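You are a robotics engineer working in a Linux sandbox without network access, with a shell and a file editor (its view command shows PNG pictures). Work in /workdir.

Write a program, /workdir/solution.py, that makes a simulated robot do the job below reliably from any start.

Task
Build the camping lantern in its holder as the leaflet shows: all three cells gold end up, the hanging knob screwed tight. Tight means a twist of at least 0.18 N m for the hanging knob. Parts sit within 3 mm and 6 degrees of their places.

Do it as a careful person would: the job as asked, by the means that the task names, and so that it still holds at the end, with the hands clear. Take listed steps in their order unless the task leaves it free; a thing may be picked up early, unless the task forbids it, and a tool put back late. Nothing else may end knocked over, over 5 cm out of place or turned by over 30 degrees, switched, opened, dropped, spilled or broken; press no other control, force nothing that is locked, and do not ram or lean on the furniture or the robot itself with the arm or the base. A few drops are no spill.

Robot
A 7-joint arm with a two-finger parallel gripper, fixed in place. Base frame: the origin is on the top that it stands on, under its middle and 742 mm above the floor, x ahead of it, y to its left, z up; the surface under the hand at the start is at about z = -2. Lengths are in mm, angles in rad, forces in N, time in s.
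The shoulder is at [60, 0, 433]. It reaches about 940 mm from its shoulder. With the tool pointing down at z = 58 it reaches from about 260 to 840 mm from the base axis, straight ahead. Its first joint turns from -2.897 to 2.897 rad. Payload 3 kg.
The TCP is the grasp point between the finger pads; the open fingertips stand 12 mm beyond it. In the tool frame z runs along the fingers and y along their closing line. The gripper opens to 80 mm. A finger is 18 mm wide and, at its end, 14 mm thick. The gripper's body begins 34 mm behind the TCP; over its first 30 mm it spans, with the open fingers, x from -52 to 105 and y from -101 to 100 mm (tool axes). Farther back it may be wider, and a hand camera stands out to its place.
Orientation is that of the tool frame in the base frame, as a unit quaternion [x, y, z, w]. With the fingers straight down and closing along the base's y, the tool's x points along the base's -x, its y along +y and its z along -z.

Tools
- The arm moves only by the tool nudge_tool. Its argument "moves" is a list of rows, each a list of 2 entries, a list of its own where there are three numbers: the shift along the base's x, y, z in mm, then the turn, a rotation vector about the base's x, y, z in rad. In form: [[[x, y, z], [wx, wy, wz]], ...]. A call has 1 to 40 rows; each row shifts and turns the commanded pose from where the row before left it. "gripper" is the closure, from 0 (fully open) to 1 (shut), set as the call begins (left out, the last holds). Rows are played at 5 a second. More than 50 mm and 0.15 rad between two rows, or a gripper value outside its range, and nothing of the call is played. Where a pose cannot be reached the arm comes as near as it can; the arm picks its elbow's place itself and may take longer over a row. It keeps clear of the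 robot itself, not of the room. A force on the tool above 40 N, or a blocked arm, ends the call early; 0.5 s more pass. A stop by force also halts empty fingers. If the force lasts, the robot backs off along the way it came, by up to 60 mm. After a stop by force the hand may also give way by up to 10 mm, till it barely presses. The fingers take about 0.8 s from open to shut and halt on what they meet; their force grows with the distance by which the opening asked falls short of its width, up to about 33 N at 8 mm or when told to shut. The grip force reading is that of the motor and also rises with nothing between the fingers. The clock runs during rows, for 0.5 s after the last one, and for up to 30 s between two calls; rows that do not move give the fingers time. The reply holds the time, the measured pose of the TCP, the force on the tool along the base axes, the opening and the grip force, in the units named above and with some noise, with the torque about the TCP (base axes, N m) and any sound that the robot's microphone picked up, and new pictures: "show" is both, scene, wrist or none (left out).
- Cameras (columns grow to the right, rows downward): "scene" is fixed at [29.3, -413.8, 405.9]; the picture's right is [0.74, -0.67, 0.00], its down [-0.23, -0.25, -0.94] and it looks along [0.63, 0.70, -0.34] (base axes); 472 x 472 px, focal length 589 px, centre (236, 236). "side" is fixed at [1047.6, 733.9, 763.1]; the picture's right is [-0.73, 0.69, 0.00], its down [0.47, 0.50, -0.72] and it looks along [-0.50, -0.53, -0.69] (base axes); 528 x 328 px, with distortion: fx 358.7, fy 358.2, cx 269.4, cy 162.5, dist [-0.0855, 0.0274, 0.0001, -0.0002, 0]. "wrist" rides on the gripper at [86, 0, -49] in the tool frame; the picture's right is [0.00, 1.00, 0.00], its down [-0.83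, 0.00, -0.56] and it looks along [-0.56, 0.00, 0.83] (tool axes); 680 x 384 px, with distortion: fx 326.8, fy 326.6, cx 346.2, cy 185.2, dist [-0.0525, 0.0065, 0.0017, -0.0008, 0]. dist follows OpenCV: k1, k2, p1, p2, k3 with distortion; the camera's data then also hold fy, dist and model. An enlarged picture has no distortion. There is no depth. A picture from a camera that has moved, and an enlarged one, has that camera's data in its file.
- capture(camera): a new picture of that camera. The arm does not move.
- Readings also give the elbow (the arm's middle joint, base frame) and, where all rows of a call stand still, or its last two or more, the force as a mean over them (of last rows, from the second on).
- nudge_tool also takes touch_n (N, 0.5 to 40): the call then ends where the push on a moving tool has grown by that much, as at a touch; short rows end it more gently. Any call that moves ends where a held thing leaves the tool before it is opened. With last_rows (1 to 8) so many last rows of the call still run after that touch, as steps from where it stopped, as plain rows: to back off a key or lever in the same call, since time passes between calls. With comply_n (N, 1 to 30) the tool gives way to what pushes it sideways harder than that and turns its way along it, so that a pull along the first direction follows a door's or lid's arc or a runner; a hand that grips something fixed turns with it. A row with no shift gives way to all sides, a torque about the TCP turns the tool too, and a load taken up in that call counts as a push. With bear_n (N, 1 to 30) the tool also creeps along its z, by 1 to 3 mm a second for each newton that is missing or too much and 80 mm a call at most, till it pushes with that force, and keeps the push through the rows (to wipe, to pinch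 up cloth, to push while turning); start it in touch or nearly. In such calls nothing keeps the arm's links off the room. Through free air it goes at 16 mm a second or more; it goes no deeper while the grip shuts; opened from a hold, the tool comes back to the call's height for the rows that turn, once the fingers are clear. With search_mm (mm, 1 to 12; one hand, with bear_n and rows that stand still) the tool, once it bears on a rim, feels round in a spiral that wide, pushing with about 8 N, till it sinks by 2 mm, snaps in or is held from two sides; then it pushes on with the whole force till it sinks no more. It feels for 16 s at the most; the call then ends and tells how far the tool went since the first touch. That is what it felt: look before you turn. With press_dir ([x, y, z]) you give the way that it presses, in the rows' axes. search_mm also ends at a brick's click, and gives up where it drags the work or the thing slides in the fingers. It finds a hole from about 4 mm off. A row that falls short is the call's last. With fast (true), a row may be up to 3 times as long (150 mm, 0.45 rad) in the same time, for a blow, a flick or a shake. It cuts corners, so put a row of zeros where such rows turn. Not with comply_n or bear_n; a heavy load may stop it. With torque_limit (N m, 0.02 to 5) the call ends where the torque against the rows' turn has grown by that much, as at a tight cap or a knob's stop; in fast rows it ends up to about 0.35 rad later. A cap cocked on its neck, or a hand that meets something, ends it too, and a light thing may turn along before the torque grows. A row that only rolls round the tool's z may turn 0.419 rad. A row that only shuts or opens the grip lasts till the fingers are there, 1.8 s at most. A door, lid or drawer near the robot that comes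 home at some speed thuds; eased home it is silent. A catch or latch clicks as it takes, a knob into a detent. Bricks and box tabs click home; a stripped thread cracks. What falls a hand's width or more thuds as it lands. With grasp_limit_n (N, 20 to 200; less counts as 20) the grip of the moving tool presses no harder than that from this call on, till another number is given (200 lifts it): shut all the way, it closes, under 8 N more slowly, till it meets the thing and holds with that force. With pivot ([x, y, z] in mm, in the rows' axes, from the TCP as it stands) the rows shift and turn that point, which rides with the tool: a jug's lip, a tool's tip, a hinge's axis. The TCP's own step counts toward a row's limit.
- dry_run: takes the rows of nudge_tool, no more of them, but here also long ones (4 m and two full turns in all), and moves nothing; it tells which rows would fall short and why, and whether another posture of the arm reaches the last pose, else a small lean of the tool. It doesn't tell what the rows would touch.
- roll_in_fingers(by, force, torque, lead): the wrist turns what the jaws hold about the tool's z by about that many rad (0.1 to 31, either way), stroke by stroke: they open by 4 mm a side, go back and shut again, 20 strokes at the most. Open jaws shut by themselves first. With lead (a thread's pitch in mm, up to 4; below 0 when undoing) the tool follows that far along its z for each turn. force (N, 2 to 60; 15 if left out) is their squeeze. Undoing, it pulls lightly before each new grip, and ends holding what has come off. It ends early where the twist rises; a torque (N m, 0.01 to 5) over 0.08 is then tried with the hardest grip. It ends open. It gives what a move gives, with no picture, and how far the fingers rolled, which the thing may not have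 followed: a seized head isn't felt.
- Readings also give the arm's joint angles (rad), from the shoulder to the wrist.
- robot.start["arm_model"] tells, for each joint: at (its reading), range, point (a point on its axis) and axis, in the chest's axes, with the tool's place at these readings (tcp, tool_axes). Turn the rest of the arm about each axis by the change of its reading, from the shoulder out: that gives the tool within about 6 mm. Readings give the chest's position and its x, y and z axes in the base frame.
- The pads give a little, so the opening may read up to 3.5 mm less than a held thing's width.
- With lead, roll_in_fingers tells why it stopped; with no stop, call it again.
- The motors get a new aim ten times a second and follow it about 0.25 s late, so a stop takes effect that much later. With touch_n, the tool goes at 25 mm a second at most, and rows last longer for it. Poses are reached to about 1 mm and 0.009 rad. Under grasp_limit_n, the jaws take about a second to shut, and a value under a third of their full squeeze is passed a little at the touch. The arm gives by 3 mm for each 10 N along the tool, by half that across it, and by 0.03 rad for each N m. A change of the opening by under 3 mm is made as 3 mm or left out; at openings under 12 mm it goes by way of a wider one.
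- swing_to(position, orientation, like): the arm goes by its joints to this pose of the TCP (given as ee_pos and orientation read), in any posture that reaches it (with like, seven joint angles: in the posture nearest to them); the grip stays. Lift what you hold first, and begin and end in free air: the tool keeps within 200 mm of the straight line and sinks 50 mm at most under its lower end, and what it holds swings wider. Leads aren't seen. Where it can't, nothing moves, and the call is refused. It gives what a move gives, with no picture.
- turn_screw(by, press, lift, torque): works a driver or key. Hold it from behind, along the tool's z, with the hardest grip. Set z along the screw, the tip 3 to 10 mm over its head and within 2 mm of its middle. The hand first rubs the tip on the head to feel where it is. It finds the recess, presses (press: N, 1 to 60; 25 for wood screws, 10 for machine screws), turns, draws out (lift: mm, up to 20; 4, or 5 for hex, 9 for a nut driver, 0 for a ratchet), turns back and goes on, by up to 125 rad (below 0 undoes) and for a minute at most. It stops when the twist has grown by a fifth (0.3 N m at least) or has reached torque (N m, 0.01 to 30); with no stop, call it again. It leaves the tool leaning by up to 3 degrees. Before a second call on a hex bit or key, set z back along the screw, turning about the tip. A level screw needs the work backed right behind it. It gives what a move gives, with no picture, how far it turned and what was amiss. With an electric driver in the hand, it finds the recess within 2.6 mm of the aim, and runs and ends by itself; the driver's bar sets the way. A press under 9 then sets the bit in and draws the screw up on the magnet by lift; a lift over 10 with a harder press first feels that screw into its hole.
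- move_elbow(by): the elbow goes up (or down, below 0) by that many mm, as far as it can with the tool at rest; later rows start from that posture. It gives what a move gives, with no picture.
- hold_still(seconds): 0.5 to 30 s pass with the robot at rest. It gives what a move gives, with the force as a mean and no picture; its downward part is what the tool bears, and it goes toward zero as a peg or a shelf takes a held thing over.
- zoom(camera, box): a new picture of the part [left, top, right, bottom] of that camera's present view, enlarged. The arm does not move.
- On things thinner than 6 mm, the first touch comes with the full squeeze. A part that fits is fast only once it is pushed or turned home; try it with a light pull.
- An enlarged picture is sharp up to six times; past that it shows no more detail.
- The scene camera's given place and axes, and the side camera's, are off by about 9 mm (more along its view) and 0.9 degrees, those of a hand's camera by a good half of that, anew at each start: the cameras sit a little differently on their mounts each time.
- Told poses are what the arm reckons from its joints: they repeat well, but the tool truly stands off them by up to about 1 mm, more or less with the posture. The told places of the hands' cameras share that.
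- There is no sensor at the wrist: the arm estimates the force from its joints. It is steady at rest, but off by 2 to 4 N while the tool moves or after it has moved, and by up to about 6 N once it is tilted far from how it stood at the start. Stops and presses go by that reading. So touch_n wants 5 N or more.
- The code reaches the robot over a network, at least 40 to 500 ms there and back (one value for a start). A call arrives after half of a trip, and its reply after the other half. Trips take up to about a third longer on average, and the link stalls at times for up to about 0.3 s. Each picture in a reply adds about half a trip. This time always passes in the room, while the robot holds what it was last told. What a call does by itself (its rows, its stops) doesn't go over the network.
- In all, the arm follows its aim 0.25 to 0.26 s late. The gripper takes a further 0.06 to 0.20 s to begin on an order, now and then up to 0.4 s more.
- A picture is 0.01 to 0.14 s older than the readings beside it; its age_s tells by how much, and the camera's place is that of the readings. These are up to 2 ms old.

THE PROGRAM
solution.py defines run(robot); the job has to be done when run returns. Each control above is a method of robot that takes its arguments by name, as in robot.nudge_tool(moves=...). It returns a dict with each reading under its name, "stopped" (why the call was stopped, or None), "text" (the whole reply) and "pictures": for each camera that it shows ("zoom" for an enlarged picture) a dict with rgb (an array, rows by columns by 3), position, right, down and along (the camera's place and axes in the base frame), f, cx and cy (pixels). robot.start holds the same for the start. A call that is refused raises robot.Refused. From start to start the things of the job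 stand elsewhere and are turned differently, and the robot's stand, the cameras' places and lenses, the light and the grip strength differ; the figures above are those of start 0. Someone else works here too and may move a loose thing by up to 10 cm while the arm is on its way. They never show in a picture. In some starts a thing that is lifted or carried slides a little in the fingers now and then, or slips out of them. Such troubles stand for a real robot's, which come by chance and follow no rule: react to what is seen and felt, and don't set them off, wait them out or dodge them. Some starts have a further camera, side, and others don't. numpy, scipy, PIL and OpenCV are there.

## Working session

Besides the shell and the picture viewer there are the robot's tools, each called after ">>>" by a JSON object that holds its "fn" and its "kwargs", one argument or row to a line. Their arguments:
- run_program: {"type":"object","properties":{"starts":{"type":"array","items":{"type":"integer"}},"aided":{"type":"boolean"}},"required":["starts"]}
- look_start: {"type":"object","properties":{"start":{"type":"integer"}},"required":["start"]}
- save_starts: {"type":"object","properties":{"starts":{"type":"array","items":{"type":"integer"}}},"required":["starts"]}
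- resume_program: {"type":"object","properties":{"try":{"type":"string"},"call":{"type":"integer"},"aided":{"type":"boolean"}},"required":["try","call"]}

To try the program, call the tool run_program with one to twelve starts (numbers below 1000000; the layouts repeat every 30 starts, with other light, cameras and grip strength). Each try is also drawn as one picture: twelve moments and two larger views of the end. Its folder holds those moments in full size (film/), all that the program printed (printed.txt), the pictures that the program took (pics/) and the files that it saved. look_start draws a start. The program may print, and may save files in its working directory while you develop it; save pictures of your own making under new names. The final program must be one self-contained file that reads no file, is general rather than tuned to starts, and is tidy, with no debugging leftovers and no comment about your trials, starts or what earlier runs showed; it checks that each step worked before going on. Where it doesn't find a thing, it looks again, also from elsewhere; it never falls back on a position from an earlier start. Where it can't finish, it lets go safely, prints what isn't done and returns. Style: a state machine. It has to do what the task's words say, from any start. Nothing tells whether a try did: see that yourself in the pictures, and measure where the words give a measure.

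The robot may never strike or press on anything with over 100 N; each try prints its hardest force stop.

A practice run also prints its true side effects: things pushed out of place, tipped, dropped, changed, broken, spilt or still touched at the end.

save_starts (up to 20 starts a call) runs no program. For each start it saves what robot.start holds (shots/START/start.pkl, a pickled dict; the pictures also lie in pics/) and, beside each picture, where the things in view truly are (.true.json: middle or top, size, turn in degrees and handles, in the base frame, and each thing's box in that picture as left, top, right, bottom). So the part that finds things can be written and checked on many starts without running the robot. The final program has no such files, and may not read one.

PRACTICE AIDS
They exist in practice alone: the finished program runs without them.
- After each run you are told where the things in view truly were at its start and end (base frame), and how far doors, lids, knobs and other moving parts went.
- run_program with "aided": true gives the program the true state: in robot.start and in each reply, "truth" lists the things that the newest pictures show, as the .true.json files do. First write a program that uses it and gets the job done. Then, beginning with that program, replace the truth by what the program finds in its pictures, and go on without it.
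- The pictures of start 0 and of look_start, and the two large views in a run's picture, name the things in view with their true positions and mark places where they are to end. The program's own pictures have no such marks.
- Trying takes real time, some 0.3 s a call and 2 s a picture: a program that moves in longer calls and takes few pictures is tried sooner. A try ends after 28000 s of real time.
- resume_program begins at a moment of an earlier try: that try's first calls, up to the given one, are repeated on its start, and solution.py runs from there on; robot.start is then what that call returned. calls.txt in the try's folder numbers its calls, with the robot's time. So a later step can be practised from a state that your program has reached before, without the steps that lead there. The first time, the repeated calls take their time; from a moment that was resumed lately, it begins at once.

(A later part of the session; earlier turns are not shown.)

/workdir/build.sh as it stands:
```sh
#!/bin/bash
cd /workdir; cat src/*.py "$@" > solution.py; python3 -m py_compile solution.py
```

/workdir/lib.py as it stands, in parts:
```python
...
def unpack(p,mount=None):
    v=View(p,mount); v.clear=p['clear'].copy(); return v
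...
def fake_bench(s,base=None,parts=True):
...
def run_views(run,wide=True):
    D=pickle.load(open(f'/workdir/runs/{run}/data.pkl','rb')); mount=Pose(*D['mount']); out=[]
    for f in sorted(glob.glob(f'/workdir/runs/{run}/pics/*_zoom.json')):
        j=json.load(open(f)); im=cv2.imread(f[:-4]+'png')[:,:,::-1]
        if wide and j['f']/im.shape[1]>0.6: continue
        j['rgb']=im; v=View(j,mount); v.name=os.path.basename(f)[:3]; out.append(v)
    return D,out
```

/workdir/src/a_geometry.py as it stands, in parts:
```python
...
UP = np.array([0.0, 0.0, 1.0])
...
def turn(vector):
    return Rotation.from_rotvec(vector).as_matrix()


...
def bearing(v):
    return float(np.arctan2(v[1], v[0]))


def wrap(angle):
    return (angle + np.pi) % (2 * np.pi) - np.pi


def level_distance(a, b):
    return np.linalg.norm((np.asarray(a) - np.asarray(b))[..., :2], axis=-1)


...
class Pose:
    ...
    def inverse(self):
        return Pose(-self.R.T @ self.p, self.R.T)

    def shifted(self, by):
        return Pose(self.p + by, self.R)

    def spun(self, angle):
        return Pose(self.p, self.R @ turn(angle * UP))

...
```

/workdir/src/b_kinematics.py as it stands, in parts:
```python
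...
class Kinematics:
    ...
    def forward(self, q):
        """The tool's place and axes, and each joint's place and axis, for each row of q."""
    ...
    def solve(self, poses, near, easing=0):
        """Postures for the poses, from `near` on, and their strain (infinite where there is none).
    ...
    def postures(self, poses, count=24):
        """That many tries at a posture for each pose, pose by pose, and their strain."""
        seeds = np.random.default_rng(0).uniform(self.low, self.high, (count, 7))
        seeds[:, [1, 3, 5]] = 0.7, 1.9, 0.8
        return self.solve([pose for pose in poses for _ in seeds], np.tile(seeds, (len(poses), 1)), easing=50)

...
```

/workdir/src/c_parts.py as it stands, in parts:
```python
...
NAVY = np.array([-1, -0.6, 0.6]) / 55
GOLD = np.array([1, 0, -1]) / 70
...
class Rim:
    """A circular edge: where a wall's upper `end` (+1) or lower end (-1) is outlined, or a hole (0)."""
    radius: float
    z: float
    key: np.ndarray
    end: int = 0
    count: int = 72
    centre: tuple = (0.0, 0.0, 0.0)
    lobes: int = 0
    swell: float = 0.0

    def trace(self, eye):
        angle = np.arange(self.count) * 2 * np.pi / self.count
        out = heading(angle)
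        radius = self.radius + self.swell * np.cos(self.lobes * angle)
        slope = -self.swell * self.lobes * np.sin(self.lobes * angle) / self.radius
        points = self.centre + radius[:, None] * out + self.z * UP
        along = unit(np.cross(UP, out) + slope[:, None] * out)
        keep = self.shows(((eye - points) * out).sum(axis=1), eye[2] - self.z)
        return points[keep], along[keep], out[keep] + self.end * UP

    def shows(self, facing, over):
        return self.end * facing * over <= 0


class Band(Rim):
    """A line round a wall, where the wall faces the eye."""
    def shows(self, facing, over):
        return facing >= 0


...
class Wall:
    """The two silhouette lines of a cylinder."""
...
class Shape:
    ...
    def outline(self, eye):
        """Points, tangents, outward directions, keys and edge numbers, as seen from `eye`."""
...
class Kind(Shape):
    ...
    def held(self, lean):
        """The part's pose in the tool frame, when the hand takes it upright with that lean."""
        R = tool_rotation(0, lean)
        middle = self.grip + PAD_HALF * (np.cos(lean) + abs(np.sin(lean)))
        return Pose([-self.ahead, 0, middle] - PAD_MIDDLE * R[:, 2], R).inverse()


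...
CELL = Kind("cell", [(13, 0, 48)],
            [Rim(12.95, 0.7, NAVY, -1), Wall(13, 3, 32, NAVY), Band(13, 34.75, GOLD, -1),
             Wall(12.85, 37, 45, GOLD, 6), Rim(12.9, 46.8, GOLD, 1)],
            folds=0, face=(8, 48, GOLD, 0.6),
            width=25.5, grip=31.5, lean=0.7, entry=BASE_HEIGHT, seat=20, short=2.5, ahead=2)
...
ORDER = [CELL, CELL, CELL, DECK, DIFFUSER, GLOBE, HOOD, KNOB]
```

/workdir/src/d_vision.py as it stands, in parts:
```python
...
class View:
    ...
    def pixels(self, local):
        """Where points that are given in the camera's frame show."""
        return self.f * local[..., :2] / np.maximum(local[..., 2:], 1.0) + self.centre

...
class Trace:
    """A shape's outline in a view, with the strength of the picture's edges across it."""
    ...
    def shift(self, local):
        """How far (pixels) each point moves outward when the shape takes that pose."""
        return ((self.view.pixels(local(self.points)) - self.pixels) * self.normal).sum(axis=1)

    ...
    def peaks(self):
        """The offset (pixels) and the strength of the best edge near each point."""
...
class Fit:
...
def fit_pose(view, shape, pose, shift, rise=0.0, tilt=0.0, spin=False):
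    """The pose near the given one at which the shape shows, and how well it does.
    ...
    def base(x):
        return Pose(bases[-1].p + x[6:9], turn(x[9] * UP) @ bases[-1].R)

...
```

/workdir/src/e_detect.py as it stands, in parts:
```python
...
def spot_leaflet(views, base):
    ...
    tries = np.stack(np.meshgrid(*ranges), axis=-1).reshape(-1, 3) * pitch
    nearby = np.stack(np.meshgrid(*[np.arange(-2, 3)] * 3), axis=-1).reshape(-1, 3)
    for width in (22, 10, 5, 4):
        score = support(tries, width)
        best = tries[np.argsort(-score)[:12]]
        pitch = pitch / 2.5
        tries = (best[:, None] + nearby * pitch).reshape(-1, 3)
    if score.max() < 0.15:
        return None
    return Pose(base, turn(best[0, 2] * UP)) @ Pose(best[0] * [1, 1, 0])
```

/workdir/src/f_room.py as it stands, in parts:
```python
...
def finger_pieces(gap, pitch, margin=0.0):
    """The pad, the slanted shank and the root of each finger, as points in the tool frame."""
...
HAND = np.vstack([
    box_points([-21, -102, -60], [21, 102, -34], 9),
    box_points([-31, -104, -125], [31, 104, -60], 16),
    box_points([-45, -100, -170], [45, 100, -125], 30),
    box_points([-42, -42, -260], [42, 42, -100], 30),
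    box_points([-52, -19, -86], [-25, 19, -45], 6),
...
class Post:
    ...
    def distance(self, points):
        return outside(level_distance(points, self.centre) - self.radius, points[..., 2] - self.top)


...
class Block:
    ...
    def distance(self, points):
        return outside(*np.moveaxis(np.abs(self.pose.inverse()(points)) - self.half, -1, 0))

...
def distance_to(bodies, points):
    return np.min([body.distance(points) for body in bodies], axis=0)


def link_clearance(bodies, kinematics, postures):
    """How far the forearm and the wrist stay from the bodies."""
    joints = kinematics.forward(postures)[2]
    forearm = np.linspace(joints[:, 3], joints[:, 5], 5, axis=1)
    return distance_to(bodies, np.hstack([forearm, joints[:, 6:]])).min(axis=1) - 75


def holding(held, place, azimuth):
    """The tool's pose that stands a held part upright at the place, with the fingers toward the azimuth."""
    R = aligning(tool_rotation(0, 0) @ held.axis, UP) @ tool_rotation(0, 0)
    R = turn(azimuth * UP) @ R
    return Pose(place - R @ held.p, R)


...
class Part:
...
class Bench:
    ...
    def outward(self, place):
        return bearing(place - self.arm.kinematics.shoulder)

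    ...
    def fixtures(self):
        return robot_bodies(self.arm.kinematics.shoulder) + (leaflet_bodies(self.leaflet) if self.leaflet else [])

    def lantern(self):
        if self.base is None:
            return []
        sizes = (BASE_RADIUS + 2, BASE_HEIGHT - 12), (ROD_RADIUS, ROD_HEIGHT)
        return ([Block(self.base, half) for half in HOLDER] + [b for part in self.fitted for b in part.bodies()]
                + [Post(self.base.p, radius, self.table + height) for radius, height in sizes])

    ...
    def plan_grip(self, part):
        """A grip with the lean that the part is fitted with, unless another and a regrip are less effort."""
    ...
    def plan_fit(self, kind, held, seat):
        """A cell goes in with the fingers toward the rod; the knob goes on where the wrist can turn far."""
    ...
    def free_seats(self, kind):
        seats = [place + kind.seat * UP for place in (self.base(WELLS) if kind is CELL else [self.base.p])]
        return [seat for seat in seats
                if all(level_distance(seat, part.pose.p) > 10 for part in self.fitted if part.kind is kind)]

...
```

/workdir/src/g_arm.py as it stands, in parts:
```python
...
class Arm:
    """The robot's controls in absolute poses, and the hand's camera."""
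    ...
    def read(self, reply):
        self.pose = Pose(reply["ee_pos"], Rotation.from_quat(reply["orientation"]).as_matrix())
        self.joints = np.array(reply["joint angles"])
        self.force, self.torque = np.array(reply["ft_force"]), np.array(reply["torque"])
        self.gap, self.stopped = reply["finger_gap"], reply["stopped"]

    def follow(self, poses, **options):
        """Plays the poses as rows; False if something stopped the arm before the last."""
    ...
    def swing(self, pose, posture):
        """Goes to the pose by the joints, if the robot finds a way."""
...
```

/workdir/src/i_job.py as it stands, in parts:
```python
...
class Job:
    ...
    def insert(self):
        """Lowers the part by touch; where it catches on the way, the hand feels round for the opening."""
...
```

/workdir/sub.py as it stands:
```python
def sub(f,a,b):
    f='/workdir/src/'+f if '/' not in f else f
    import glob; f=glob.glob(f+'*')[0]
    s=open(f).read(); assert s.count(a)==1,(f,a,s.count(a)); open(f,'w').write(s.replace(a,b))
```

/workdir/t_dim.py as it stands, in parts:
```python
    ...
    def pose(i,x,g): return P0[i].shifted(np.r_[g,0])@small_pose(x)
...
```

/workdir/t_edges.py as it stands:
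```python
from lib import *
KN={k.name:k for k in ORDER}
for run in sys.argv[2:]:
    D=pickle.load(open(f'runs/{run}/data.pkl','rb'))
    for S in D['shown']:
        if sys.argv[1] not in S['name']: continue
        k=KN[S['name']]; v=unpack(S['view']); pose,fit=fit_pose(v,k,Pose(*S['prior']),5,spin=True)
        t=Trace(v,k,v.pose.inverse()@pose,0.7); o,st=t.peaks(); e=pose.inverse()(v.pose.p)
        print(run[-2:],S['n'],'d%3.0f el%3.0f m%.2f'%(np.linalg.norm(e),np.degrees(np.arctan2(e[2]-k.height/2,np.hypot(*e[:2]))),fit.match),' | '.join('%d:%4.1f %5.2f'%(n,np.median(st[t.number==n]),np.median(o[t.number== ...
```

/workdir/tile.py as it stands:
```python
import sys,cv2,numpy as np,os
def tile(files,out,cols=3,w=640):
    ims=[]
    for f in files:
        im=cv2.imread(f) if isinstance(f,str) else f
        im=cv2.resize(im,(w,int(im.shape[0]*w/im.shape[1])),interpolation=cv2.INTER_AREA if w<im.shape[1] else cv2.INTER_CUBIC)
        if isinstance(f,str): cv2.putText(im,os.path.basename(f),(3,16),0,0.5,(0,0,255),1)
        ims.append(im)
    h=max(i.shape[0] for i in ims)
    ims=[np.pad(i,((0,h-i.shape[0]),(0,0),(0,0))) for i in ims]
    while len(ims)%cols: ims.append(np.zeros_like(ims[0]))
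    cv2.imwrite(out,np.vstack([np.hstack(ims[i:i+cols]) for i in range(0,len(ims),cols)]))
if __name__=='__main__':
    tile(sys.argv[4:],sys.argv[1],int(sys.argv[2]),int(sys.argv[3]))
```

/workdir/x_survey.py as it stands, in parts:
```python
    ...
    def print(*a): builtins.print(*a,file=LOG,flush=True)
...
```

View /tmp/a.png

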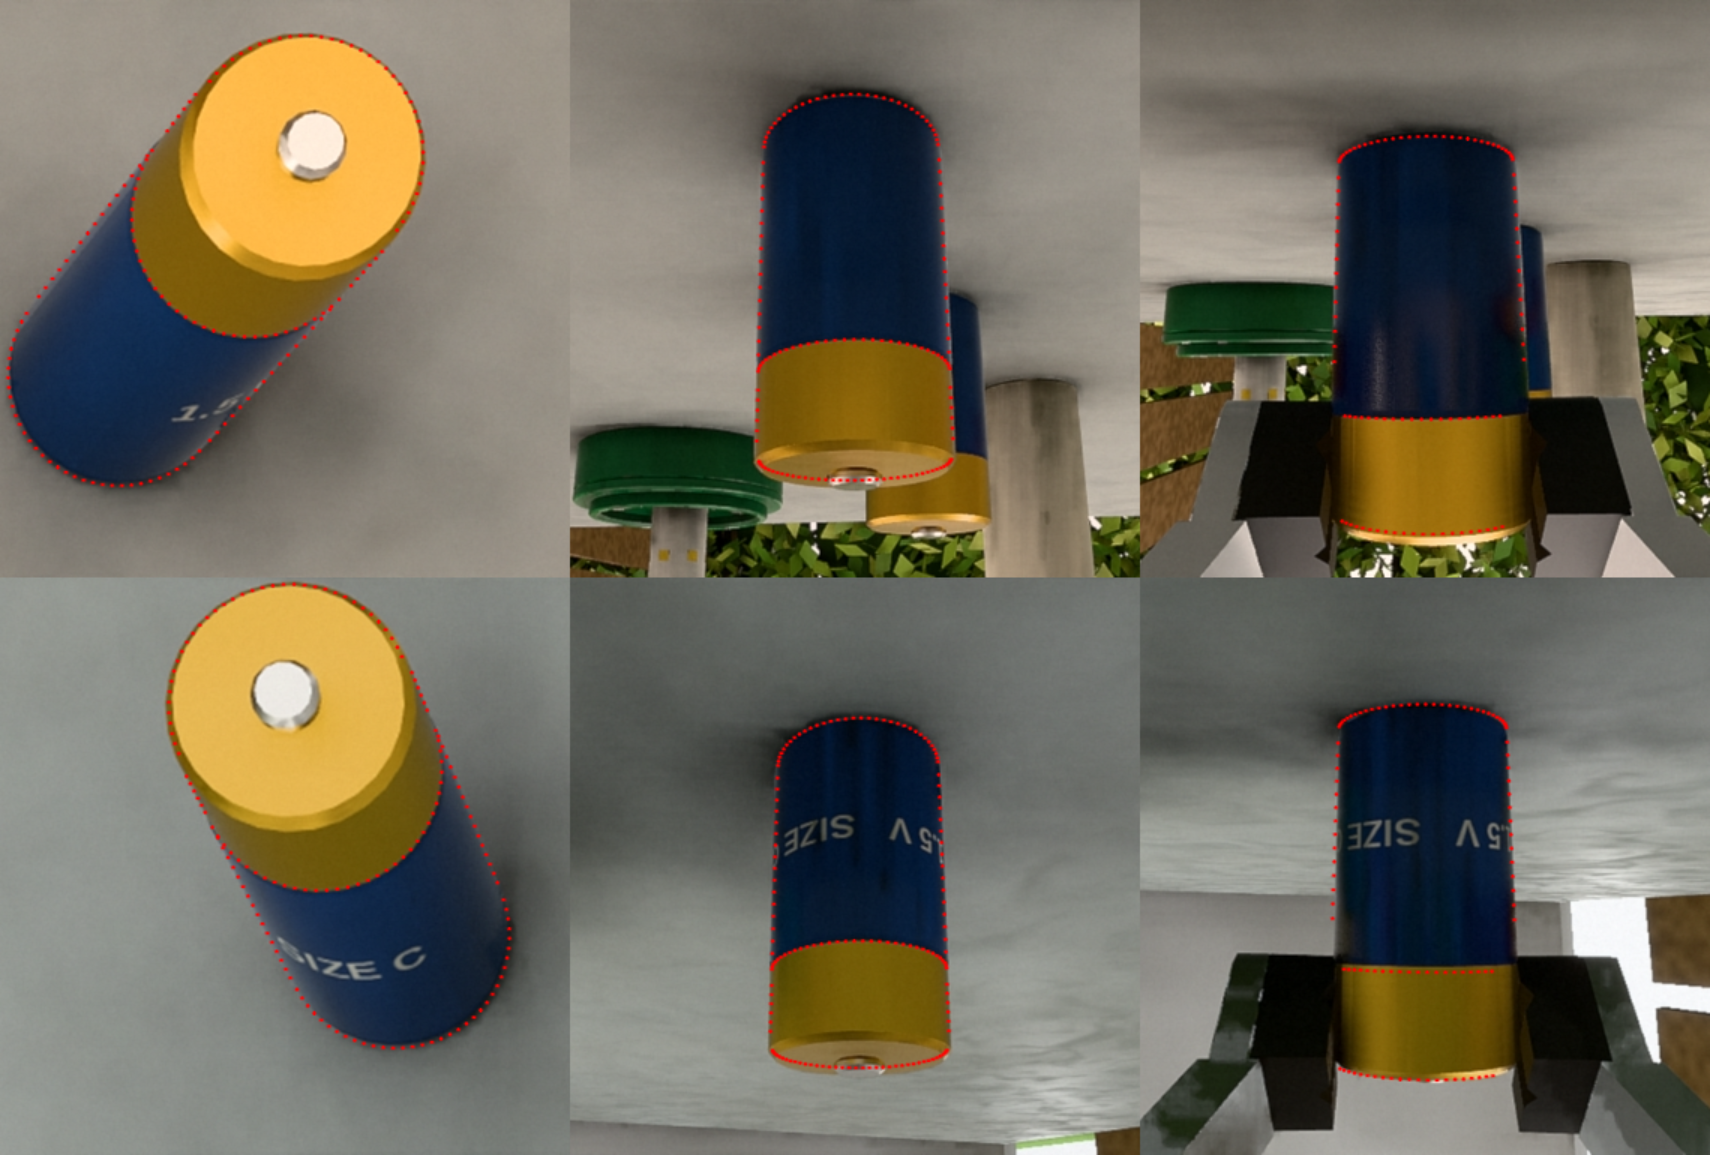

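```bash
cd /workdir && python3 - <<'EOF'
from sub import sub
sub('c_','''    swell: float = 0.0
''','''    swell: float = 0.0
    chamfer: float = 0.0
''')
sub('c_','''        keep = self.shows(((eye - points) * out).sum(axis=1), eye[2] - self.z)
''','''        facing, over = ((eye - points) * out).sum(axis=1), eye[2] - self.z
        inner = (facing + self.end * over) * facing > 0
        points -= self.chamfer * np.where(inner[:, None], out, self.end * UP)
        keep = self.shows(facing, over)
''')
EOF
cat > /tmp/t3.py <<'EOF'
import sys; sys.path.insert(0,'/workdir')
from lib import *
def setd(d):
    c0,b,H,c1,r,rg=d
    CELL.edges=[Rim(r, 0, NAVY, -1,chamfer=c0), Wall(r, 3, 33, NAVY), Band(13, b, GOLD, -1), Wall(rg, 38, 45, GOLD, 6), Rim(rg, H, GOLD, 1,chamfer=c1)]
k=CELL; L=[]
for run in ['012_start1','012_start2','012_start9','012_start3']:
    D=pickle.load(open(f'runs/{run}/data.pkl','rb')); c={}
    for S in D['shown']:
        if 'cell' not in S['name'] or S['prior'][0][2]>10 or (run[-1],S['n'])==('2',88): continue
        v=unpack(S['view']); pr=Pose(S['pose'][0]); e=pr.inverse()(v.pose.p); el=np.degrees(np.arctan2(e[2]-k.height/2,np.hypot(*e[:2]))); g=int(el>12)+int(el>45)
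        c[g]=c.get(g,0)+1
        if c[g]>2: continue
        pr.p[2]=D['base'][0][2]; L.append((run,S['n'],v,pr,el))
d=np.array([1.2,35.4,48.5,1.2,13,13])
for it in range(3):
    rows=[];rhs=[]
    for i,(run,n,v,pr,el) in enumerate(L):
        setd(d); pose,fit=fit_pose(v,k,pr,3,1.5 if el<45 else 0); loc=v.pose.inverse()@pose
        t=Trace(v,k,loc,1.0); o,st=t.peaks(); w=np.clip(2*st-.6,0,1)/t.scale/np.sqrt(1+(o/t.scale/.3)**2)
        if it==2: print(run[-2:],n,'el%3.0f m%.2f'%(el,fit.match),pose.p-[0,0,pr.p[2]],' | '.join('%d:%4.1f %5.2f'%(n,np.median(st[t.number==n]),np.median(o[t.number==n])/t.scale) for n in np.unique(t.number)))
        A=np.zeros((len(o),6+3*len(L)))
        for j in range(3): A[:,6+3*i+j]=t.shift(v.pose.inverse()@pose.shifted(np.eye(3)[j]*.01))*100
        P0=k.outline(loc.inverse().p)[0]; seen=v.shows(v.pixels(loc(P0)))
        for j in range(6):
            setd(d+np.eye(6)[j]*1e-5); P=k.outline(loc.inverse().p)[0]
            A[:,j]=((v.pixels(loc(P[seen]))-t.pixels)*t.normal).sum(1)*1e5
        rows.append(A*w[:,None]); rhs.append(o*w)
    A=np.vstack(rows); b=np.concatenate(rhs); x=np.linalg.solve(A.T@A+np.diag([.1]*4+[1000,.1]+[.02,.02,.2]*len(L)),A.T@b); d=d+x[:6]; print(d)
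EOF
python3 /tmp/t3.py
```

```text
[ 1.12 35.27 48.6   1.36 13.   12.87]
[ 1.09 35.23 48.59  1.38 13.   12.86]
t1 42 el 73 m0.73 [674.46  43.14  -0.  ] 0: 0.5  0.05 | 1: 0.2 -0.21 | 2: 1.0 -0.00 | 3: 1.4  0.01 | 4: 1.2  0.07
t1 43 el 77 m0.62 [621.43  53.41  -0.  ] 0: 0.2  0.12 | 1: 0.1  0.49 | 2: 0.8  0.02 | 3: 1.3  0.07 | 4: 1.2  0.07
t1 78 el 21 m0.96 [631.22 252.67   0.18] 0: 0.7 -0.02 | 1: 1.5  0.02 | 2: 1.5 -0.01 | 3: 0.8  0.08 | 4: 0.7 -0.04
t1 82 el -2 m0.93 [631.6  252.79   0.62] 0: 0.9 -0.03 | 1: 1.6  0.05 | 2: 1.4  0.01
t1 101 el 21 m0.97 [614.39 282.17   0.03] 0: 0.9 -0.02 | 1: 1.7  0.05 | 2: 1.7  0.00 | 3: 0.9  0.05 | 4: 0.8 -0.02
t1 105 el -2 m1.00 [614.58 281.53   0.28] 0: 0.9 -0.01 | 1: 1.5  0.05 | 2: 1.4 -0.00
t2 40 el 56 m0.82 [336.96 745.32   0.  ] 0: 0.8  0.00 | 1: 0.5 -0.05 | 2: 1.5 -0.10 | 3: 0.7 -0.19 | 4: 1.2 -0.05
t2 41 el 69 m0.75 [246.76 650.86   0.  ] 0: 0.7  0.03 | 1: 0.2 -0.24 | 2: 0.9 -0.10 | 3: 1.0 -0.15 | 4: 1.1 -0.08
t2 59 el 25 m0.81 [246.54 651.82  -0.05] 0: 0.6 -0.08 | 1: 1.1 -0.05 | 2: 1.4 -0.00 | 3: 0.9  0.17 | 4: 0.1 -0.08
t2 63 el  3 m0.94 [246.26 651.34   0.76] 0: 0.6 -0.01 | 1: 0.9 -0.24 | 2: 1.5  0.06 | 4: 0.8  0.15
t2 106 el 25 m0.91 [337.48 746.92  -0.  ] 0: 0.5 -0.11 | 1: 1.4  0.05 | 2: 1.4 -0.02 | 3: 0.6 -0.06 | 4: 0.6  0.01
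t2 110 el  3 m0.86 [336.82 746.39   0.39] 0: 0.5  0.01 | 1: 1.8  0.03 | 2: 1.6  0.01 | 4: 0.6  0.03
t9 40 el 59 m0.90 [133.72 806.83   0.  ] 0: 0.5 -0.07 | 1: 0.5 -0.04 | 2: 1.2 -0.04 | 3: 0.9 -0.20 | 4: 1.1 -0.06
t9 41 el 74 m0.83 [124.18 655.44   0.  ] 0: 0.4 -0.01 | 1: 0.4  0.13 | 2: 0.8 -0.05 | 3: 1.1 -0.02 | 4: 1.1 -0.01
t9 58 el 24 m0.93 [134.81 807.73  -0.35] 0: 0.5 -0.04 | 1: 1.4  0.02 | 2: 1.3  0.02 | 3: 0.7 -0.03 | 4: 0.6  0.03
t9 62 el  4 m0.98 [134.48 807.91  -0.17] 0: 0.6 -0.05 | 1: 1.6  0.03 | 2: 1.3 -0.04 | 4: 1.0 -0.05
t9 90 el 24 m0.93 [ 19.03 435.56  -0.22] 0: 0.9  0.01 | 1: 1.3 -0.01 | 2: 1.6  0.01 | 3: 0.8 -0.04 | 4: 0.6  0.02
t9 94 el  4 m0.95 [ 19.78 436.08   0.22] 0: 0.9  0.02 | 1: 1.3 -0.01 | 2: 1.4 -0.03 | 4: 0.8 -0.05
t3 39 el 64 m0.77 [121.38 324.19  -0.  ] 0: 0.7 -0.06 | 1: 0.3 -0.35 | 2: 1.2 -0.04 | 3: 1.1 -0.28 | 4: 1.4 -0.07
t3 40 el 75 m0.68 [ 26.55 430.76  -0.  ] 0: 0.3 -0.03 | 1: 0.2 -0.35 | 2: 0.7 -0.04 | 3: 1.2  0.02 | 4: 1.0 -0.00
t3 62 el 22 m0.94 [121.66 323.52  -0.57] 0: 0.7 -0.09 | 1: 1.1  0.03 | 2: 1.4  0.04 | 3: 0.7 -0.01 | 4: 0.4  0.06
t3 78 el 22 m0.93 [121.32 323.46  -0.47] 0: 0.7 -0.04 | 1: 1.1  0.02 | 2: 1.4  0.03 | 3: 0.7 -0.02 | 4: 0.4  0.05
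t3 370 el  2 m0.98 [121.76 324.03   0.06] 0: 0.7 -0.03 | 1: 1.1  0.01 | 2: 1.3  0.08 | 4: 0.9  0.11
t3 409 el  2 m0.97 [160.67 338.69  -0.07] 0: 0.9 -0.03 | 1: 1.0 -0.15 | 2: 1.3  0.08 | 4: 0.9  0.09
[ 1.08 35.22 48.58  1.38 13.   12.86]
```

```bash
cd /workdir && python3 - <<'EOF'
from sub import sub
sub('c_','''[(13, 0, 48)],
            [Rim(12.95, 0.7, NAVY, -1), Wall(13, 3, 32, NAVY), Band(13, 34.75, GOLD, -1),
             Wall(12.85, 37, 45, GOLD, 6), Rim(12.9, 46.8, GOLD, 1)],''','''[(13, 0, 48.6)],
            [Rim(13, 0, NAVY, -1, chamfer=1.1), Wall(13, 3, 33, NAVY), Band(13, 35.2, GOLD, -1, 90),
             Wall(12.9, 38, 45, GOLD, 6), Rim(12.87, 48.6, GOLD, 1, 100, chamfer=1.4)],''')
sub('b_','[0.04, -0.04]','[0.16, -0.16]')
sub('b_','''        low = self.low + [0.4, 0.4, 0.4, 0.8, 0.4, 0.6, 0.5]
        high = self.high - [0.2, 0.3, 0.4, 0.25, 0.4, 0.4, 0.5]''','''        low = self.low + [0.3, 0.3, 0.4, 0.7, 0.3, 0.5, 0.4]
        high = self.high - [0.2, 0.2, 0.4, 0.15, 0.3, 0.3, 0.4]''')
EOF
cat > t_plan.py <<'EOF'
from lib import *
for s in range(int(sys.argv[1]),int(sys.argv[2])):
    B=fake_bench(s); o=f'{s:2d} n{len(B.loose)} b{np.degrees(B.outward(B.base.p)):3.0f} '
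    f=lambda r:('%4.1f'%r.cost+'*'*len(r.blockers) if r.cost<99 else '   -')
    for seat in B.free_seats(CELL):
        r=B.plan_fit(CELL,CELL.held(.7),seat)
        o+='[%4d'%np.degrees(wrap(bearing(B.base.p-seat)-B.outward(seat)))+f(r)+(' %4.1f'%r.posture[6] if r.cost<99 else '')
        B.fitted=[Part(CELL,Pose(w)) for w in B.free_seats(CELL) if np.linalg.norm(w-seat)>1]
        o+='|'+f(B.plan_fit(CELL,CELL.held(.7),seat))+']'; B.fitted=[]
    for p in sorted(B.loose,key=lambda p:ORDER.index(p.kind)):
        if p.kind is not CELL: B.loose=[x for x in B.loose if ORDER.index(x.kind)>=ORDER.index(p.kind)]
        r=B.plan_grip(p)
        if r.effort>4: o+=' '+p.kind.name[-4:]+f(r)
    print(o,flush=True)
EOF
python3 -c "
import pickle,numpy as np;print(np.array(pickle.load(open('shots/0/start.pkl','rb'))['arm_model']['range']).T)"
(python3 t_plan.py 0 15 > /tmp/p1 & python3 t_plan.py 15 30 > /tmp/p2; wait; cat /tmp/p1 /tmp/p2)
```

```text
[[-2.86234 -1.72788 -2.86234  0.10472 -2.86234 -0.57596 -3.64774]
 [ 2.86234  1.72788  2.86234  3.03687  2.86234  3.12414  2.07694]]
 0 n8 b 22 [  49 3.2 -2.6| 3.8][ 168 2.7 -2.9| 3.7][ -73 3.0  1.5| 3.5] deck 5.1
 1 n8 b 16 [  13 3.5 -2.9| 5.1][ 134 2.6 -2.9| 4.5*][-109 3.3 -3.4| 5.6]
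 2 n8 b 84 [  -4 4.1 -3.3|   -][ 117 2.7 -2.6| 3.4][-125 3.3 -3.4| 4.7] deck 4.8
 3 n8 b 89 [-151 2.9 -3.2| 3.6][ -31 4.3 -3.5| 6.3][  91 2.8 -2.6| 3.2*] knob 4.8
 4 n8 b 23 [-175 2.6 -3.1| 3.0][ -57 3.1  1.5| 3.6][  66 2.8 -2.7| 3.3] hood 4.8
 5 n8 b-24 [  11 3.5 -2.9| 5.2][ 132 2.6 -2.8| 3.0][-111 3.4  1.6| 4.9]
 6 n8 b 34 [-136 3.5 -3.5| 4.6][ -15 4.0 -3.3| 5.3*][ 107 2.7 -2.7| 4.6] hood 4.5
 7 n8 b 75 [ 176 2.9 -3.2| 4.1][ -66 6.3 -3.2|   -][  57 3.4 -2.8| 3.6*]
 8 n8 b 60 [   8 4.6 -2.9| 5.9][ 129 2.7 -2.7| 3.1][-113 4.0 -3.4|   -]
 9 n8 b 76 [  50 3.1 -2.7| 3.6][ 169 2.7 -2.9| 3.2][ -73 5.7 -3.5|   -] cell 4.6
10 n8 b 34 [-144 2.8 -3.2| 4.8][ -24 3.7 -3.3| 4.4][  99 3.9 -2.7| 4.9] cell   -
15 n8 b 72 [-173 2.9 -3.0| 3.3][ -54 4.0  0.3| 6.1][  68 3.2 -2.6| 3.4*] cell 5.0
16 n8 b 16 [  14 4.5 -3.0| 5.2][ 135 2.6 -2.8| 3.5][-108 3.3  1.6| 3.9] deck 4.6 knob 4.9
17 n8 b 72 [  51 2.9 -2.5| 3.5][ 170 2.7 -2.9| 3.1][ -71 4.8 -0.3|   -] deck 4.7
18 n8 b 72 [  -1 4.0 -2.9| 6.2][ 120 2.7 -2.7| 3.1][-123 4.6 -3.3| 6.0*] cell 4.1
19 n8 b 37 [ 175 2.6 -3.0| 3.1][ -66 3.1  1.5| 3.5][  57 3.3 -2.9| 5.3]Traceback (most recent call last):
  File "/workdir/t_plan.py", line 3, in <module>
    B=fake_bench(s); o=f'{s:2d} n{len(B.loose)} b{np.degrees(B.outward(B.base.p)):3.0f} '
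  File "/workdir/lib.py", line 28, in fake_bench
    b=[t for t in T if 'holder' in t['name']][0]; B.base=Pose([*b['centre'][:2],b['foot_top_z'][0]],turn(UP*np.radians(b['yaw'])))
      ~~~~~~~~~~~~~~~~~~~~~~~~~~~~~~~~~~~~~~~^^^
IndexError: list index out of range
Traceback (most recent call last):
  File "/workdir/t_plan.py", line 3, in <module>
    B=fake_bench(s); o=f'{s:2d} n{len(B.loose)} b{np.degrees(B.outward(B.base.p)):3.0f} '
  File "/workdir/lib.py", line 28, in fake_bench
    b=[t for t in T if 'holder' in t['name']][0]; B.base=Pose([*b['centre'][:2],b['foot_top_z'][0]],turn(UP*np.radians(b['yaw'])))
      ~~~~~~~~~~~~~~~~~~~~~~~~~~~~~~~~~~~~~~~^^^
IndexError: list index out of range
```

```bash
cd /workdir && python3 - <<'EOF'
s=open('lib.py').read()
a=s.index("        b=[t for t in T if 'holder'"); b=s.index("\n",a)
s=s[:a]+"        return None"+s[b:]
open('lib.py','w').write(s)
s=open('t_plan.py').read().replace("B=fake_bench(s); o","B=fake_bench(s)\n    if B is None: continue\n    o")
open('t_plan.py','w').write(s)
EOF
cat > /tmp/t4.py <<'EOF'
import sys; sys.path.insert(0,'/workdir')
from lib import *
for s in (0,7,9):
    B=fake_bench(s); K=B.arm.kinematics; out=B.outward(B.base.p)
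    print(s,B.base.p,level_distance(B.base.p,K.shoulder),'leaflet',Pose(B.base.p,turn(out*UP)).inverse()(B.leaflet.p))
    for a in range(-130,21,15):
        P=holding(CELL.held(.7),B.base.p+20*UP,out+np.radians(a)); q,c=K.postures([P],100); o=np.argsort(c); seen=[]
        line=''
        for k in o:
            if c[k]<99 and all(np.abs(q[k]-x).max()>.8 for x in seen):
                seen.append(q[k]); line+=' %.1f%s L%.0f'%(c[k],np.round(q[k],1),link_clearance(B.fixtures(),K,q[k])[0])
        print(a,'hand %.0f'%distance_to(B.fixtures(),P(HAND)).min(),line[:200])
EOF
python3 /tmp/t4.py
```

```text
Traceback (most recent call last):
  File "/tmp/t4.py", line 5, in <module>
    print(s,B.base.p,level_distance(B.base.p,K.shoulder),'leaflet',Pose(B.base.p,turn(out*UP)).inverse()(B.leaflet.p))
                                                                                                         ^^^^^^^^^^^
AttributeError: 'NoneType' object has no attribute 'p'
```

```bash
cd /workdir && sed -i "s/'leaflet',Pose(B.base.p,turn(out\*UP)).inverse()(B.leaflet.p))/'leaflet',B.leaflet and Pose(B.base.p,turn(out*UP)).inverse()(B.leaflet.p))/" /tmp/t4.py && python3 /tmp/t4.py
```

```text
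0 [602. 216.  -2.] 583.6387992894236 leaflet None
-130 hand 363 
-115 hand 354 
-100 hand 342  1.3[ 1.4  1.3 -0.9  1.8  0.4  0.8  1.8] L179
-85 hand 318  0.9[ 1.4  1.3 -0.9  1.9  0.4  0.6  1.6] L179
-70 hand 293  0.7[ 1.4  1.2 -0.8  2.   0.3  0.3  1.5] L175
-55 hand 284  0.7[ 1.4  1.2 -0.8  2.1  0.3 -0.   1.3] L175
-40 hand 284  1.1[ 1.2  1.1 -0.6  2.2  0.6 -0.3  0.7] L171 1.1[ 1.4  1.3 -0.7  1.9  1.9  0.  -0.4] L181 1.5[ 0.9  0.9 -0.5  1.9 -1.9  0.2 -3.5] L150 2.0[ 1.2  1.2 -0.6  1.7  2.6 -0.2 -1.3] L177
-25 hand 284  1.2[ 0.7  0.8 -0.3  1.9 -2.4  0.3 -3.3] L146 1.6[ 1.5  1.3 -0.9  1.9  2.4  0.2 -1.1] L181 2.8[-0.7  1.3  1.   2.1 -2.5  1.   1.9] L180
-10 hand 282  2.1[ 1.4  1.2 -0.8  2.   2.7  0.4 -1.7] L174 2.3[-0.8  1.4  1.   2.1 -2.6  0.8  1.7] L181
5 hand 286  2.1[-0.8  1.3  0.9  2.  -2.6  0.5  1.5] L180
20 hand 286  0.9[ 0.5  0.8 -0.1  2.   2.5  0.4 -2.7] L143 1.8[-0.8  1.4  0.9  2.  -2.5  0.3  1.2] L181
7 [198. 515.  -4.] 533.1313629341272 leaflet None
-130 hand 247  0.7[ 0.9  1.1  0.7  1.7 -1.   1.4 -3.3] L168
-115 hand 226 
-100 hand 210 
-85 hand 201 
-70 hand 187 
-55 hand 165 
-40 hand 146  1.3[ 1.5  0.7 -0.2  2.1 -2.1  0.4 -3.5] L138
-25 hand 140  1.1[ 1.6  0.7 -0.2  2.1 -2.5  0.4 -3.2] L134 3.0[ 0.1  1.4  1.   2.3 -2.6  1.1  1.9] L139
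-10 hand 157  2.6[ 0.   1.4  1.   2.3 -2.7  0.9  1.7] L130
5 hand 163  2.4[ 0.   1.3  0.9  2.2 -2.7  0.6  1.5] L144
20 hand 156  1.1[ 1.4  0.7 -0.1  2.2  2.6  0.5 -2.8] L137 2.1[-0.   1.4  0.9  2.1 -2.6  0.4  1.2] L151
9 [192. 536.  -4.] 551.8384006536696 leaflet [  72.23 -313.83    0.  ]
-130 hand 164  1.1[ 0.8  1.2  0.9  1.6 -1.2  1.6 -3.2] L178
-115 hand 180 
-100 hand 201 
-85 hand 221 
-70 hand 207 
-55 hand 184 
-40 hand 164 
-25 hand 158  1.2[ 1.6  0.8 -0.2  2.  -2.5  0.3 -3.3] L133 2.9[ 0.2  1.4  1.   2.2 -2.6  1.1  1.9] L154
-10 hand 162  2.5[ 0.1  1.4  1.   2.2 -2.6  0.9  1.7] L144
5 hand 145  2.3[ 0.1  1.3  0.9  2.1 -2.7  0.6  1.5] L158
20 hand 133  1.0[ 1.4  0.7 -0.1  2.1  2.5  0.4 -2.8] L140 2.0[ 0.1  1.4  0.9  2.1 -2.6  0.4  1.2] L133
```

```bash
cd /workdir && cat > /tmp/t4.py <<'EOF'
import sys; sys.path.insert(0,'/workdir')
from lib import *
B=fake_bench(9); K=B.arm.kinematics; out=B.outward(B.base.p)
seat=B.free_seats(CELL)[0]
for lean in (.6,.7,.8):
  for ah in (2,4,6):
    CELL.ahead=ah; hand=np.vstack([HAND]+finger_pieces(CELL.width+6,1.5))
    print(lean,ah,np.array([B.lantern()[-1].distance(holding(CELL.held(lean),seat,bearing(B.base.p-seat)+np.radians(d))(hand)).min() for d in range(0,100,10)]).round(1))
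CELL.ahead=2
K.low[6]=-3.9
for lean in (.6,.7,.8):
    print(lean)
    for a in range(-130,21,15):
        P=holding(CELL.held(lean),B.base.p+20*UP,out+np.radians(a)); line=''
        for q3 in (-.6,-.3,0,.3,.6,.9,1.2):
            K.low[2]=q3-1e-3;K.high[2]=q3+1e-3
            seeds=np.random.default_rng(0).uniform(K.low,K.high,(30,7)); seeds[:,[1,3,5]]=.7,1.9,.8; seeds[:,6]=-3.2
            q=seeds
            for _ in range(8): q,c=K.solve([P]*30,q)
            ok=c<1e9; q=q[ok]; q=q[q[:,6]<-1]
            line+=' %5.2f'%q[:,6].max() if len(q) else '     -'
        print('%5d'%a,line)
EOF
python3 /tmp/t4.py
```

```text
0.6 2 [ 4.7  3.9  3.   2.  -0.7 -0.5 -2.6 -2.8 -2.3 -2.5]
0.6 4 [ 6.6  5.9  5.   3.8  1.3  0.  -1.5 -2.8 -2.3 -2.6]
0.6 6 [ 8.5  7.9  7.   5.7  3.3  1.5 -1.9 -2.3 -2.3 -2.6]
0.7 2 [11.4 10.9  9.5  6.2  2.9 -0.2 -2.6 -2.8 -2.3 -2.6]
0.7 4 [13.4 12.9 11.   7.9  4.7  1.8 -1.1 -2.6 -2.3 -2.6]
0.7 6 [15.4 14.9 12.6  9.6  6.7  3.8  0.8 -2.5 -2.3 -2.6]
0.8 2 [15.8 12.7  9.4  6.1  2.8 -0.2 -2.6 -2.6 -2.3 -2.6]
0.8 4 [17.  14.  10.9  7.8  4.7  1.8 -1.2 -2.5 -2.3 -2.6]
0.8 6 [18.3 15.5 12.6  9.6  6.6  3.8  0.8 -2.5 -2.3 -2.6]
0.6
 -130      - -3.73 -3.56 -3.42 -3.30 -3.22 -3.18
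 -115      - -3.82 -3.65 -3.52 -3.42 -3.36 -3.35
 -100      - -3.88 -3.71 -3.60 -3.53 -3.50 -3.53
  -85      - -3.89 -3.75 -3.67 -3.63 -3.63 -3.72
  -70      - -3.85 -3.76 -3.73 -3.73 -3.77     -
  -55  -3.86 -3.76 -3.75 -3.77 -3.82     -     -
  -40  -3.38 -3.59 -3.71 -3.81     -     -     -
  -25      - -3.28 -3.61 -3.83     -     -     -
  -10      -     -     - -3.81     -     -     -
    5      - -2.50     -     -     -     -     -
   20  -2.22 -2.46 -2.72 -3.17     -     -     -
0.7
 -130      - -3.70 -3.54 -3.41 -3.31 -3.23 -3.19
 -115      - -3.78 -3.62 -3.50 -3.41 -3.35 -3.35
 -100      - -3.82 -3.67 -3.57 -3.51 -3.48 -3.52
  -85      - -3.81 -3.69 -3.62 -3.59 -3.60 -3.70
  -70      - -3.74 -3.68 -3.66 -3.67 -3.72     -
  -55  -3.67 -3.63 -3.65 -3.68 -3.74 -3.85     -
  -40  -3.25 -3.45 -3.58 -3.69 -3.82     -     -
  -25      - -3.20 -3.48 -3.69 -3.90     -     -
  -10      -     -     -     -     -     -     -
    5      -     -     -     -     -     -     -
   20  -2.36 -2.61 -2.86 -3.19     -     -     -
0.8
 -130  -3.87 -3.68 -3.53 -3.41 -3.31 -3.24 -3.21
 -115      - -3.75 -3.60 -3.49 -3.41 -3.35 -3.36
 -100      - -3.77 -3.64 -3.55 -3.49 -3.46 -3.51
  -85      - -3.74 -3.64 -3.58 -3.56 -3.57     -
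  -70      - -3.66 -3.61 -3.60 -3.62 -3.68     -
  -55  -3.54 -3.54 -3.56 -3.61 -3.68 -3.80     -
  -40  -3.18 -3.36 -3.49 -3.60 -3.74     -     -
  -25  -2.74 -3.15 -3.39 -3.58 -3.80     -     -
  -10      -     -     -     -     -     -     -
    5      -     -     -     -     -     -     -
   20  -2.47 -2.71 -2.94 -3.21     -     -     -
```

```bash
cd /workdir && cat > /tmp/x.py <<'EOF'


def run(robot):
    np.set_printoptions(suppress=True,precision=2,linewidth=200)
    a=Arm(robot); K=a.kinematics
    for q0,j,vals in (([.3,.3,0,2.0,0,.8,0],6,[-1.2,-2.4,-3.45,-3.52,-3.56,-3.6]),([.3,.3,0,2.0,0,.6,-2.5],4,[-1.4,-2.66,-2.74,-2.78,-2.82]),([.3,.1,0,2.0,0,.6,-1.5],3,[2.5,2.87,2.92,2.96,3.0]),([.3,.1,0,2.3,0,.6,-.5],5,[-.4,-.46,-.5,-.54])):
        for v in vals:
            q=np.array(q0,float); q[j]=v; p,R=K.forward(q)[:2]; b=a.joints.copy()
            a.swing(Pose(p[0],R[0]),q); print(j+1,v,'refused' if (b==a.joints).all() else a.joints)
        if j==6:
            a.follow(line(a.aim,a.aim.spun(-.4),10)); print('nudge',a.joints)
EOF
./build.sh /tmp/x.py
```

```text
(no output)
```

>>> {"fn": "run_program", "kwargs": {
  "starts": [1],
  "aided": true
}}

```text
start 1: the program ran to its end; ended at 32 s after 21 calls; force stops 0; side effects: none; picture: runs/013_start1/film.png
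truly, at the start (base frame, mm): large cell middle [632.0, 253.0, 21.0], turned -58.0 degrees; large cell middle [622.0, 53.0, 21.0], turned -33.0 degrees; large cell middle [675.0, 43.0, 21.0], turned -165.0 degrees; lamp deck middle [820.0, 171.0, 41.0], turned 81.0 degrees; diffuser tube middle [552.0, 48.0, 30.0], turned -33.0 degrees; lantern globe middle [495.0, 266.0, 31.0], turned -128.0 degrees; lantern hood middle [230.0, 268.0, 6.0], turned -18.0 degrees; hanging knob middle [382.0, 235.0, 13.0], turned -47.0 degrees; lantern base middle [529.0, 135.0, 90.0], turned 179.0 degrees; lantern leaflet middle [467.0, -156.0, 129.0], turned 169.0 degrees
truly, at the end (base frame, mm): large cell middle [632.0, 253.0, 21.0], turned -58.0 degrees; large cell middle [622.0, 53.0, 21.0], turned -33.0 degrees; large cell middle [675.0, 43.0, 21.0], turned -165.0 degrees; lamp deck middle [820.0, 171.0, 41.0], turned 81.0 degrees; diffuser tube middle [552.0, 48.0, 30.0], turned -33.0 degrees; lantern globe middle [495.0, 266.0, 31.0], turned -128.0 degrees; lantern hood middle [230.0, 268.0, 6.0], turned -18.0 degrees; hanging knob middle [382.0, 235.0, 13.0], turned -47.0 degrees
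7 -1.2 [ 0.26  0.3   0.04  2.   -0.02  0.8  -1.19]
7 -2.4 [ 0.28  0.3   0.02  2.   -0.    0.8  -2.4 ]
7 -3.45 [ 0.25  0.3   0.05  2.   -0.02  0.8  -3.44]
7 -3.52 [ 0.24  0.3   0.07  2.   -0.02  0.8  -3.5 ]
7 -3.56 [ 0.23  0.3   0.07  2.   -0.02  0.8  -3.54]
7 -3.6 [ 0.23  0.3   0.08  2.   -0.03  0.8  -3.58]
nudge [-0.61  0.51  0.98  1.97 -0.55  0.9  -3.64]
5 -1.4 [ 0.29  0.3   0.    2.   -1.4   0.6  -2.5 ]
5 -2.66 [ 0.31  0.3  -0.01  2.   -2.66  0.59 -2.5 ]
5 -2.74 [ 0.31  0.3  -0.01  2.   -2.75  0.6  -2.5 ]
5 -2.78 [ 0.3   0.3  -0.01  2.   -2.78  0.6  -2.5 ]
5 -2.82 [ 0.31  0.3  -0.01  2.   -2.81  0.59 -2.5 ]
4 2.5 [ 0.22  0.1   0.08  2.5  -0.01  0.59 -1.49]
4 2.87 [ 0.21  0.1   0.09  2.88 -0.02  0.59 -1.49]
4 2.92 [ 0.21  0.1   0.09  2.92 -0.02  0.6  -1.48]
4 2.96 [ 0.2   0.1   0.09  2.96 -0.02  0.6  -1.49]
4 3.0 [ 0.2   0.1   0.09  3.   -0.02  0.59 -1.49]
6 -0.4 [ 0.21  0.1   0.09  2.3   0.03 -0.39 -0.53]
6 -0.46 [ 0.22  0.1   0.09  2.3   0.03 -0.46 -0.53]
6 -0.5 [ 0.22  0.1   0.09  2.3   0.03 -0.5  -0.53]
6 -0.54 [ 0.21  0.1   0.09  2.3   0.02 -0.54 -0.52]
```

```bash
cd /workdir
sed -n 140,146p runs/010_start9/calls.txt | cut -c1-200; cat > /tmp/x.py <<'EOF'


def run(robot):
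    np.set_printoptions(suppress=True,precision=2,linewidth=200)
    z=[[0,0,0],[0,0,0]]
    print(robot.start['ee_pos'])
    robot.nudge_tool(moves=[z]*3,gripper=0.3,show='wrist')
    robot.nudge_tool(moves=[[[0,0,10],[0,0,0]]]*3,show='wrist')
    robot.hold_still(seconds=10)
    robot.nudge_tool(moves=[[[0,0,-10],[0,0,0]]]*3,show='wrist')
    for k in range(4):
        r=robot.roll_in_fingers(by=25,force=20,torque=.33,lead=1); print(r['ee_pos'],r['fingers rolled'],r['stopped'],r['torque'])
        if r['stopped']: print(r['text']); break
    robot.nudge_tool(moves=[z]*2,show='wrist')
EOF
./build.sh /tmp/x.py
```

```text
140 184.9 s nudge_tool
141 185.0 s zoom
142 187.8 s nudge_tool
143 187.8 s zoom
144 250.0 s roll_in_fingers
145 250.1 s zoom
146 314.0 s roll_in_fingers
```

>>> {"fn": "resume_program", "kwargs": {
  "try": "010_start9",
  "call": 143,
  "aided": true
}}

```text
start 9: the program ran to its end; ended at 367 s after 8 calls; force stops 0; side effects: none; picture: runs/014_start9/film.png
truly, at the start (base frame, mm): large cell middle [80.0, 612.0, 21.0], turned 117.0 degrees; large cell middle [134.0, 807.0, 21.0], turned -54.0 degrees; large cell middle [124.0, 655.0, 21.0], turned 108.0 degrees; lamp deck middle [193.0, 727.0, 41.0], turned 12.0 degrees; diffuser tube middle [326.0, 446.0, 29.0], turned -133.0 degrees; lantern globe middle [115.0, 351.0, 31.0], turned -163.0 degrees; lantern hood middle [243.0, 321.0, 6.0], turned 74.0 degrees; hanging knob middle [49.0, 555.0, 13.0], turned 163.0 degrees; lantern base middle [192.0, 536.0, 89.0], turned -85.0 degrees; lantern leaflet middle [514.0, 531.0, 128.0], turned -85.0 degrees
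truly, at the end (base frame, mm): large cell middle [80.0, 612.0, 21.0], turned 117.0 degrees; large cell middle [134.0, 807.0, 21.0], turned -54.0 degrees; large cell middle [124.0, 655.0, 21.0], turned 108.0 degrees; lamp deck middle [192.0, 535.0, 95.0], turned 14.0 degrees; diffuser tube middle [191.0, 535.0, 105.0], turned -117.0 degrees; lantern globe middle [192.0, 535.0, 107.0], turned -162.0 degrees; lantern hood middle [192.0, 536.0, 152.0], turned 90.0 degrees; hanging knob middle [192.0, 536.0, 179.0], turned 120.0 degrees; lantern base middle [192.0, 536.0, 89.0], turned -83.0 degrees; lantern leaflet middle [514.0, 531.0, 128.0], turned -85.0 degrees
[190.9, 535.6, 183.7]
[192.1, 534.9, 181.6] 16.581 None [0.07, -0.13, 0.13]
[191.4, 535.4, 179.2] 15.708 None [-0.02, -0.12, -0.06]
[191.7, 535.5, 177.9] 5.445 the twist at the wrist rose to the torque asked for [-0.05, -0.34, 0.17]
time: 366.1
ee_pos: [191.7, 535.5, 177.9]
orientation: [-0.13, 0.992, 0.005, 0.004]
ft_force: [-1.2, -0.6, -3.4]
mean force: [-1.26, -0.82, -3.38]
torque: [-0.05, -0.34, 0.17]
finger_gap: 47.7
grasp_force: 0.0
joint angles: [1.253, 0.438, 0.072, 2.218, -0.073, 0.476, 1.124]
elbow: [120.1, 200.0, 684.0]
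chest position: [-0.1, 0.2, 433.1]
chest axes: [[1.0, 0.0, 0.0], [0.0, 1.0, 0.0], [0.0, 0.0, 1.0]]
fingers rolled: 5.445
strokes: 4
stopped: the twist at the wrist rose to the torque asked for
```

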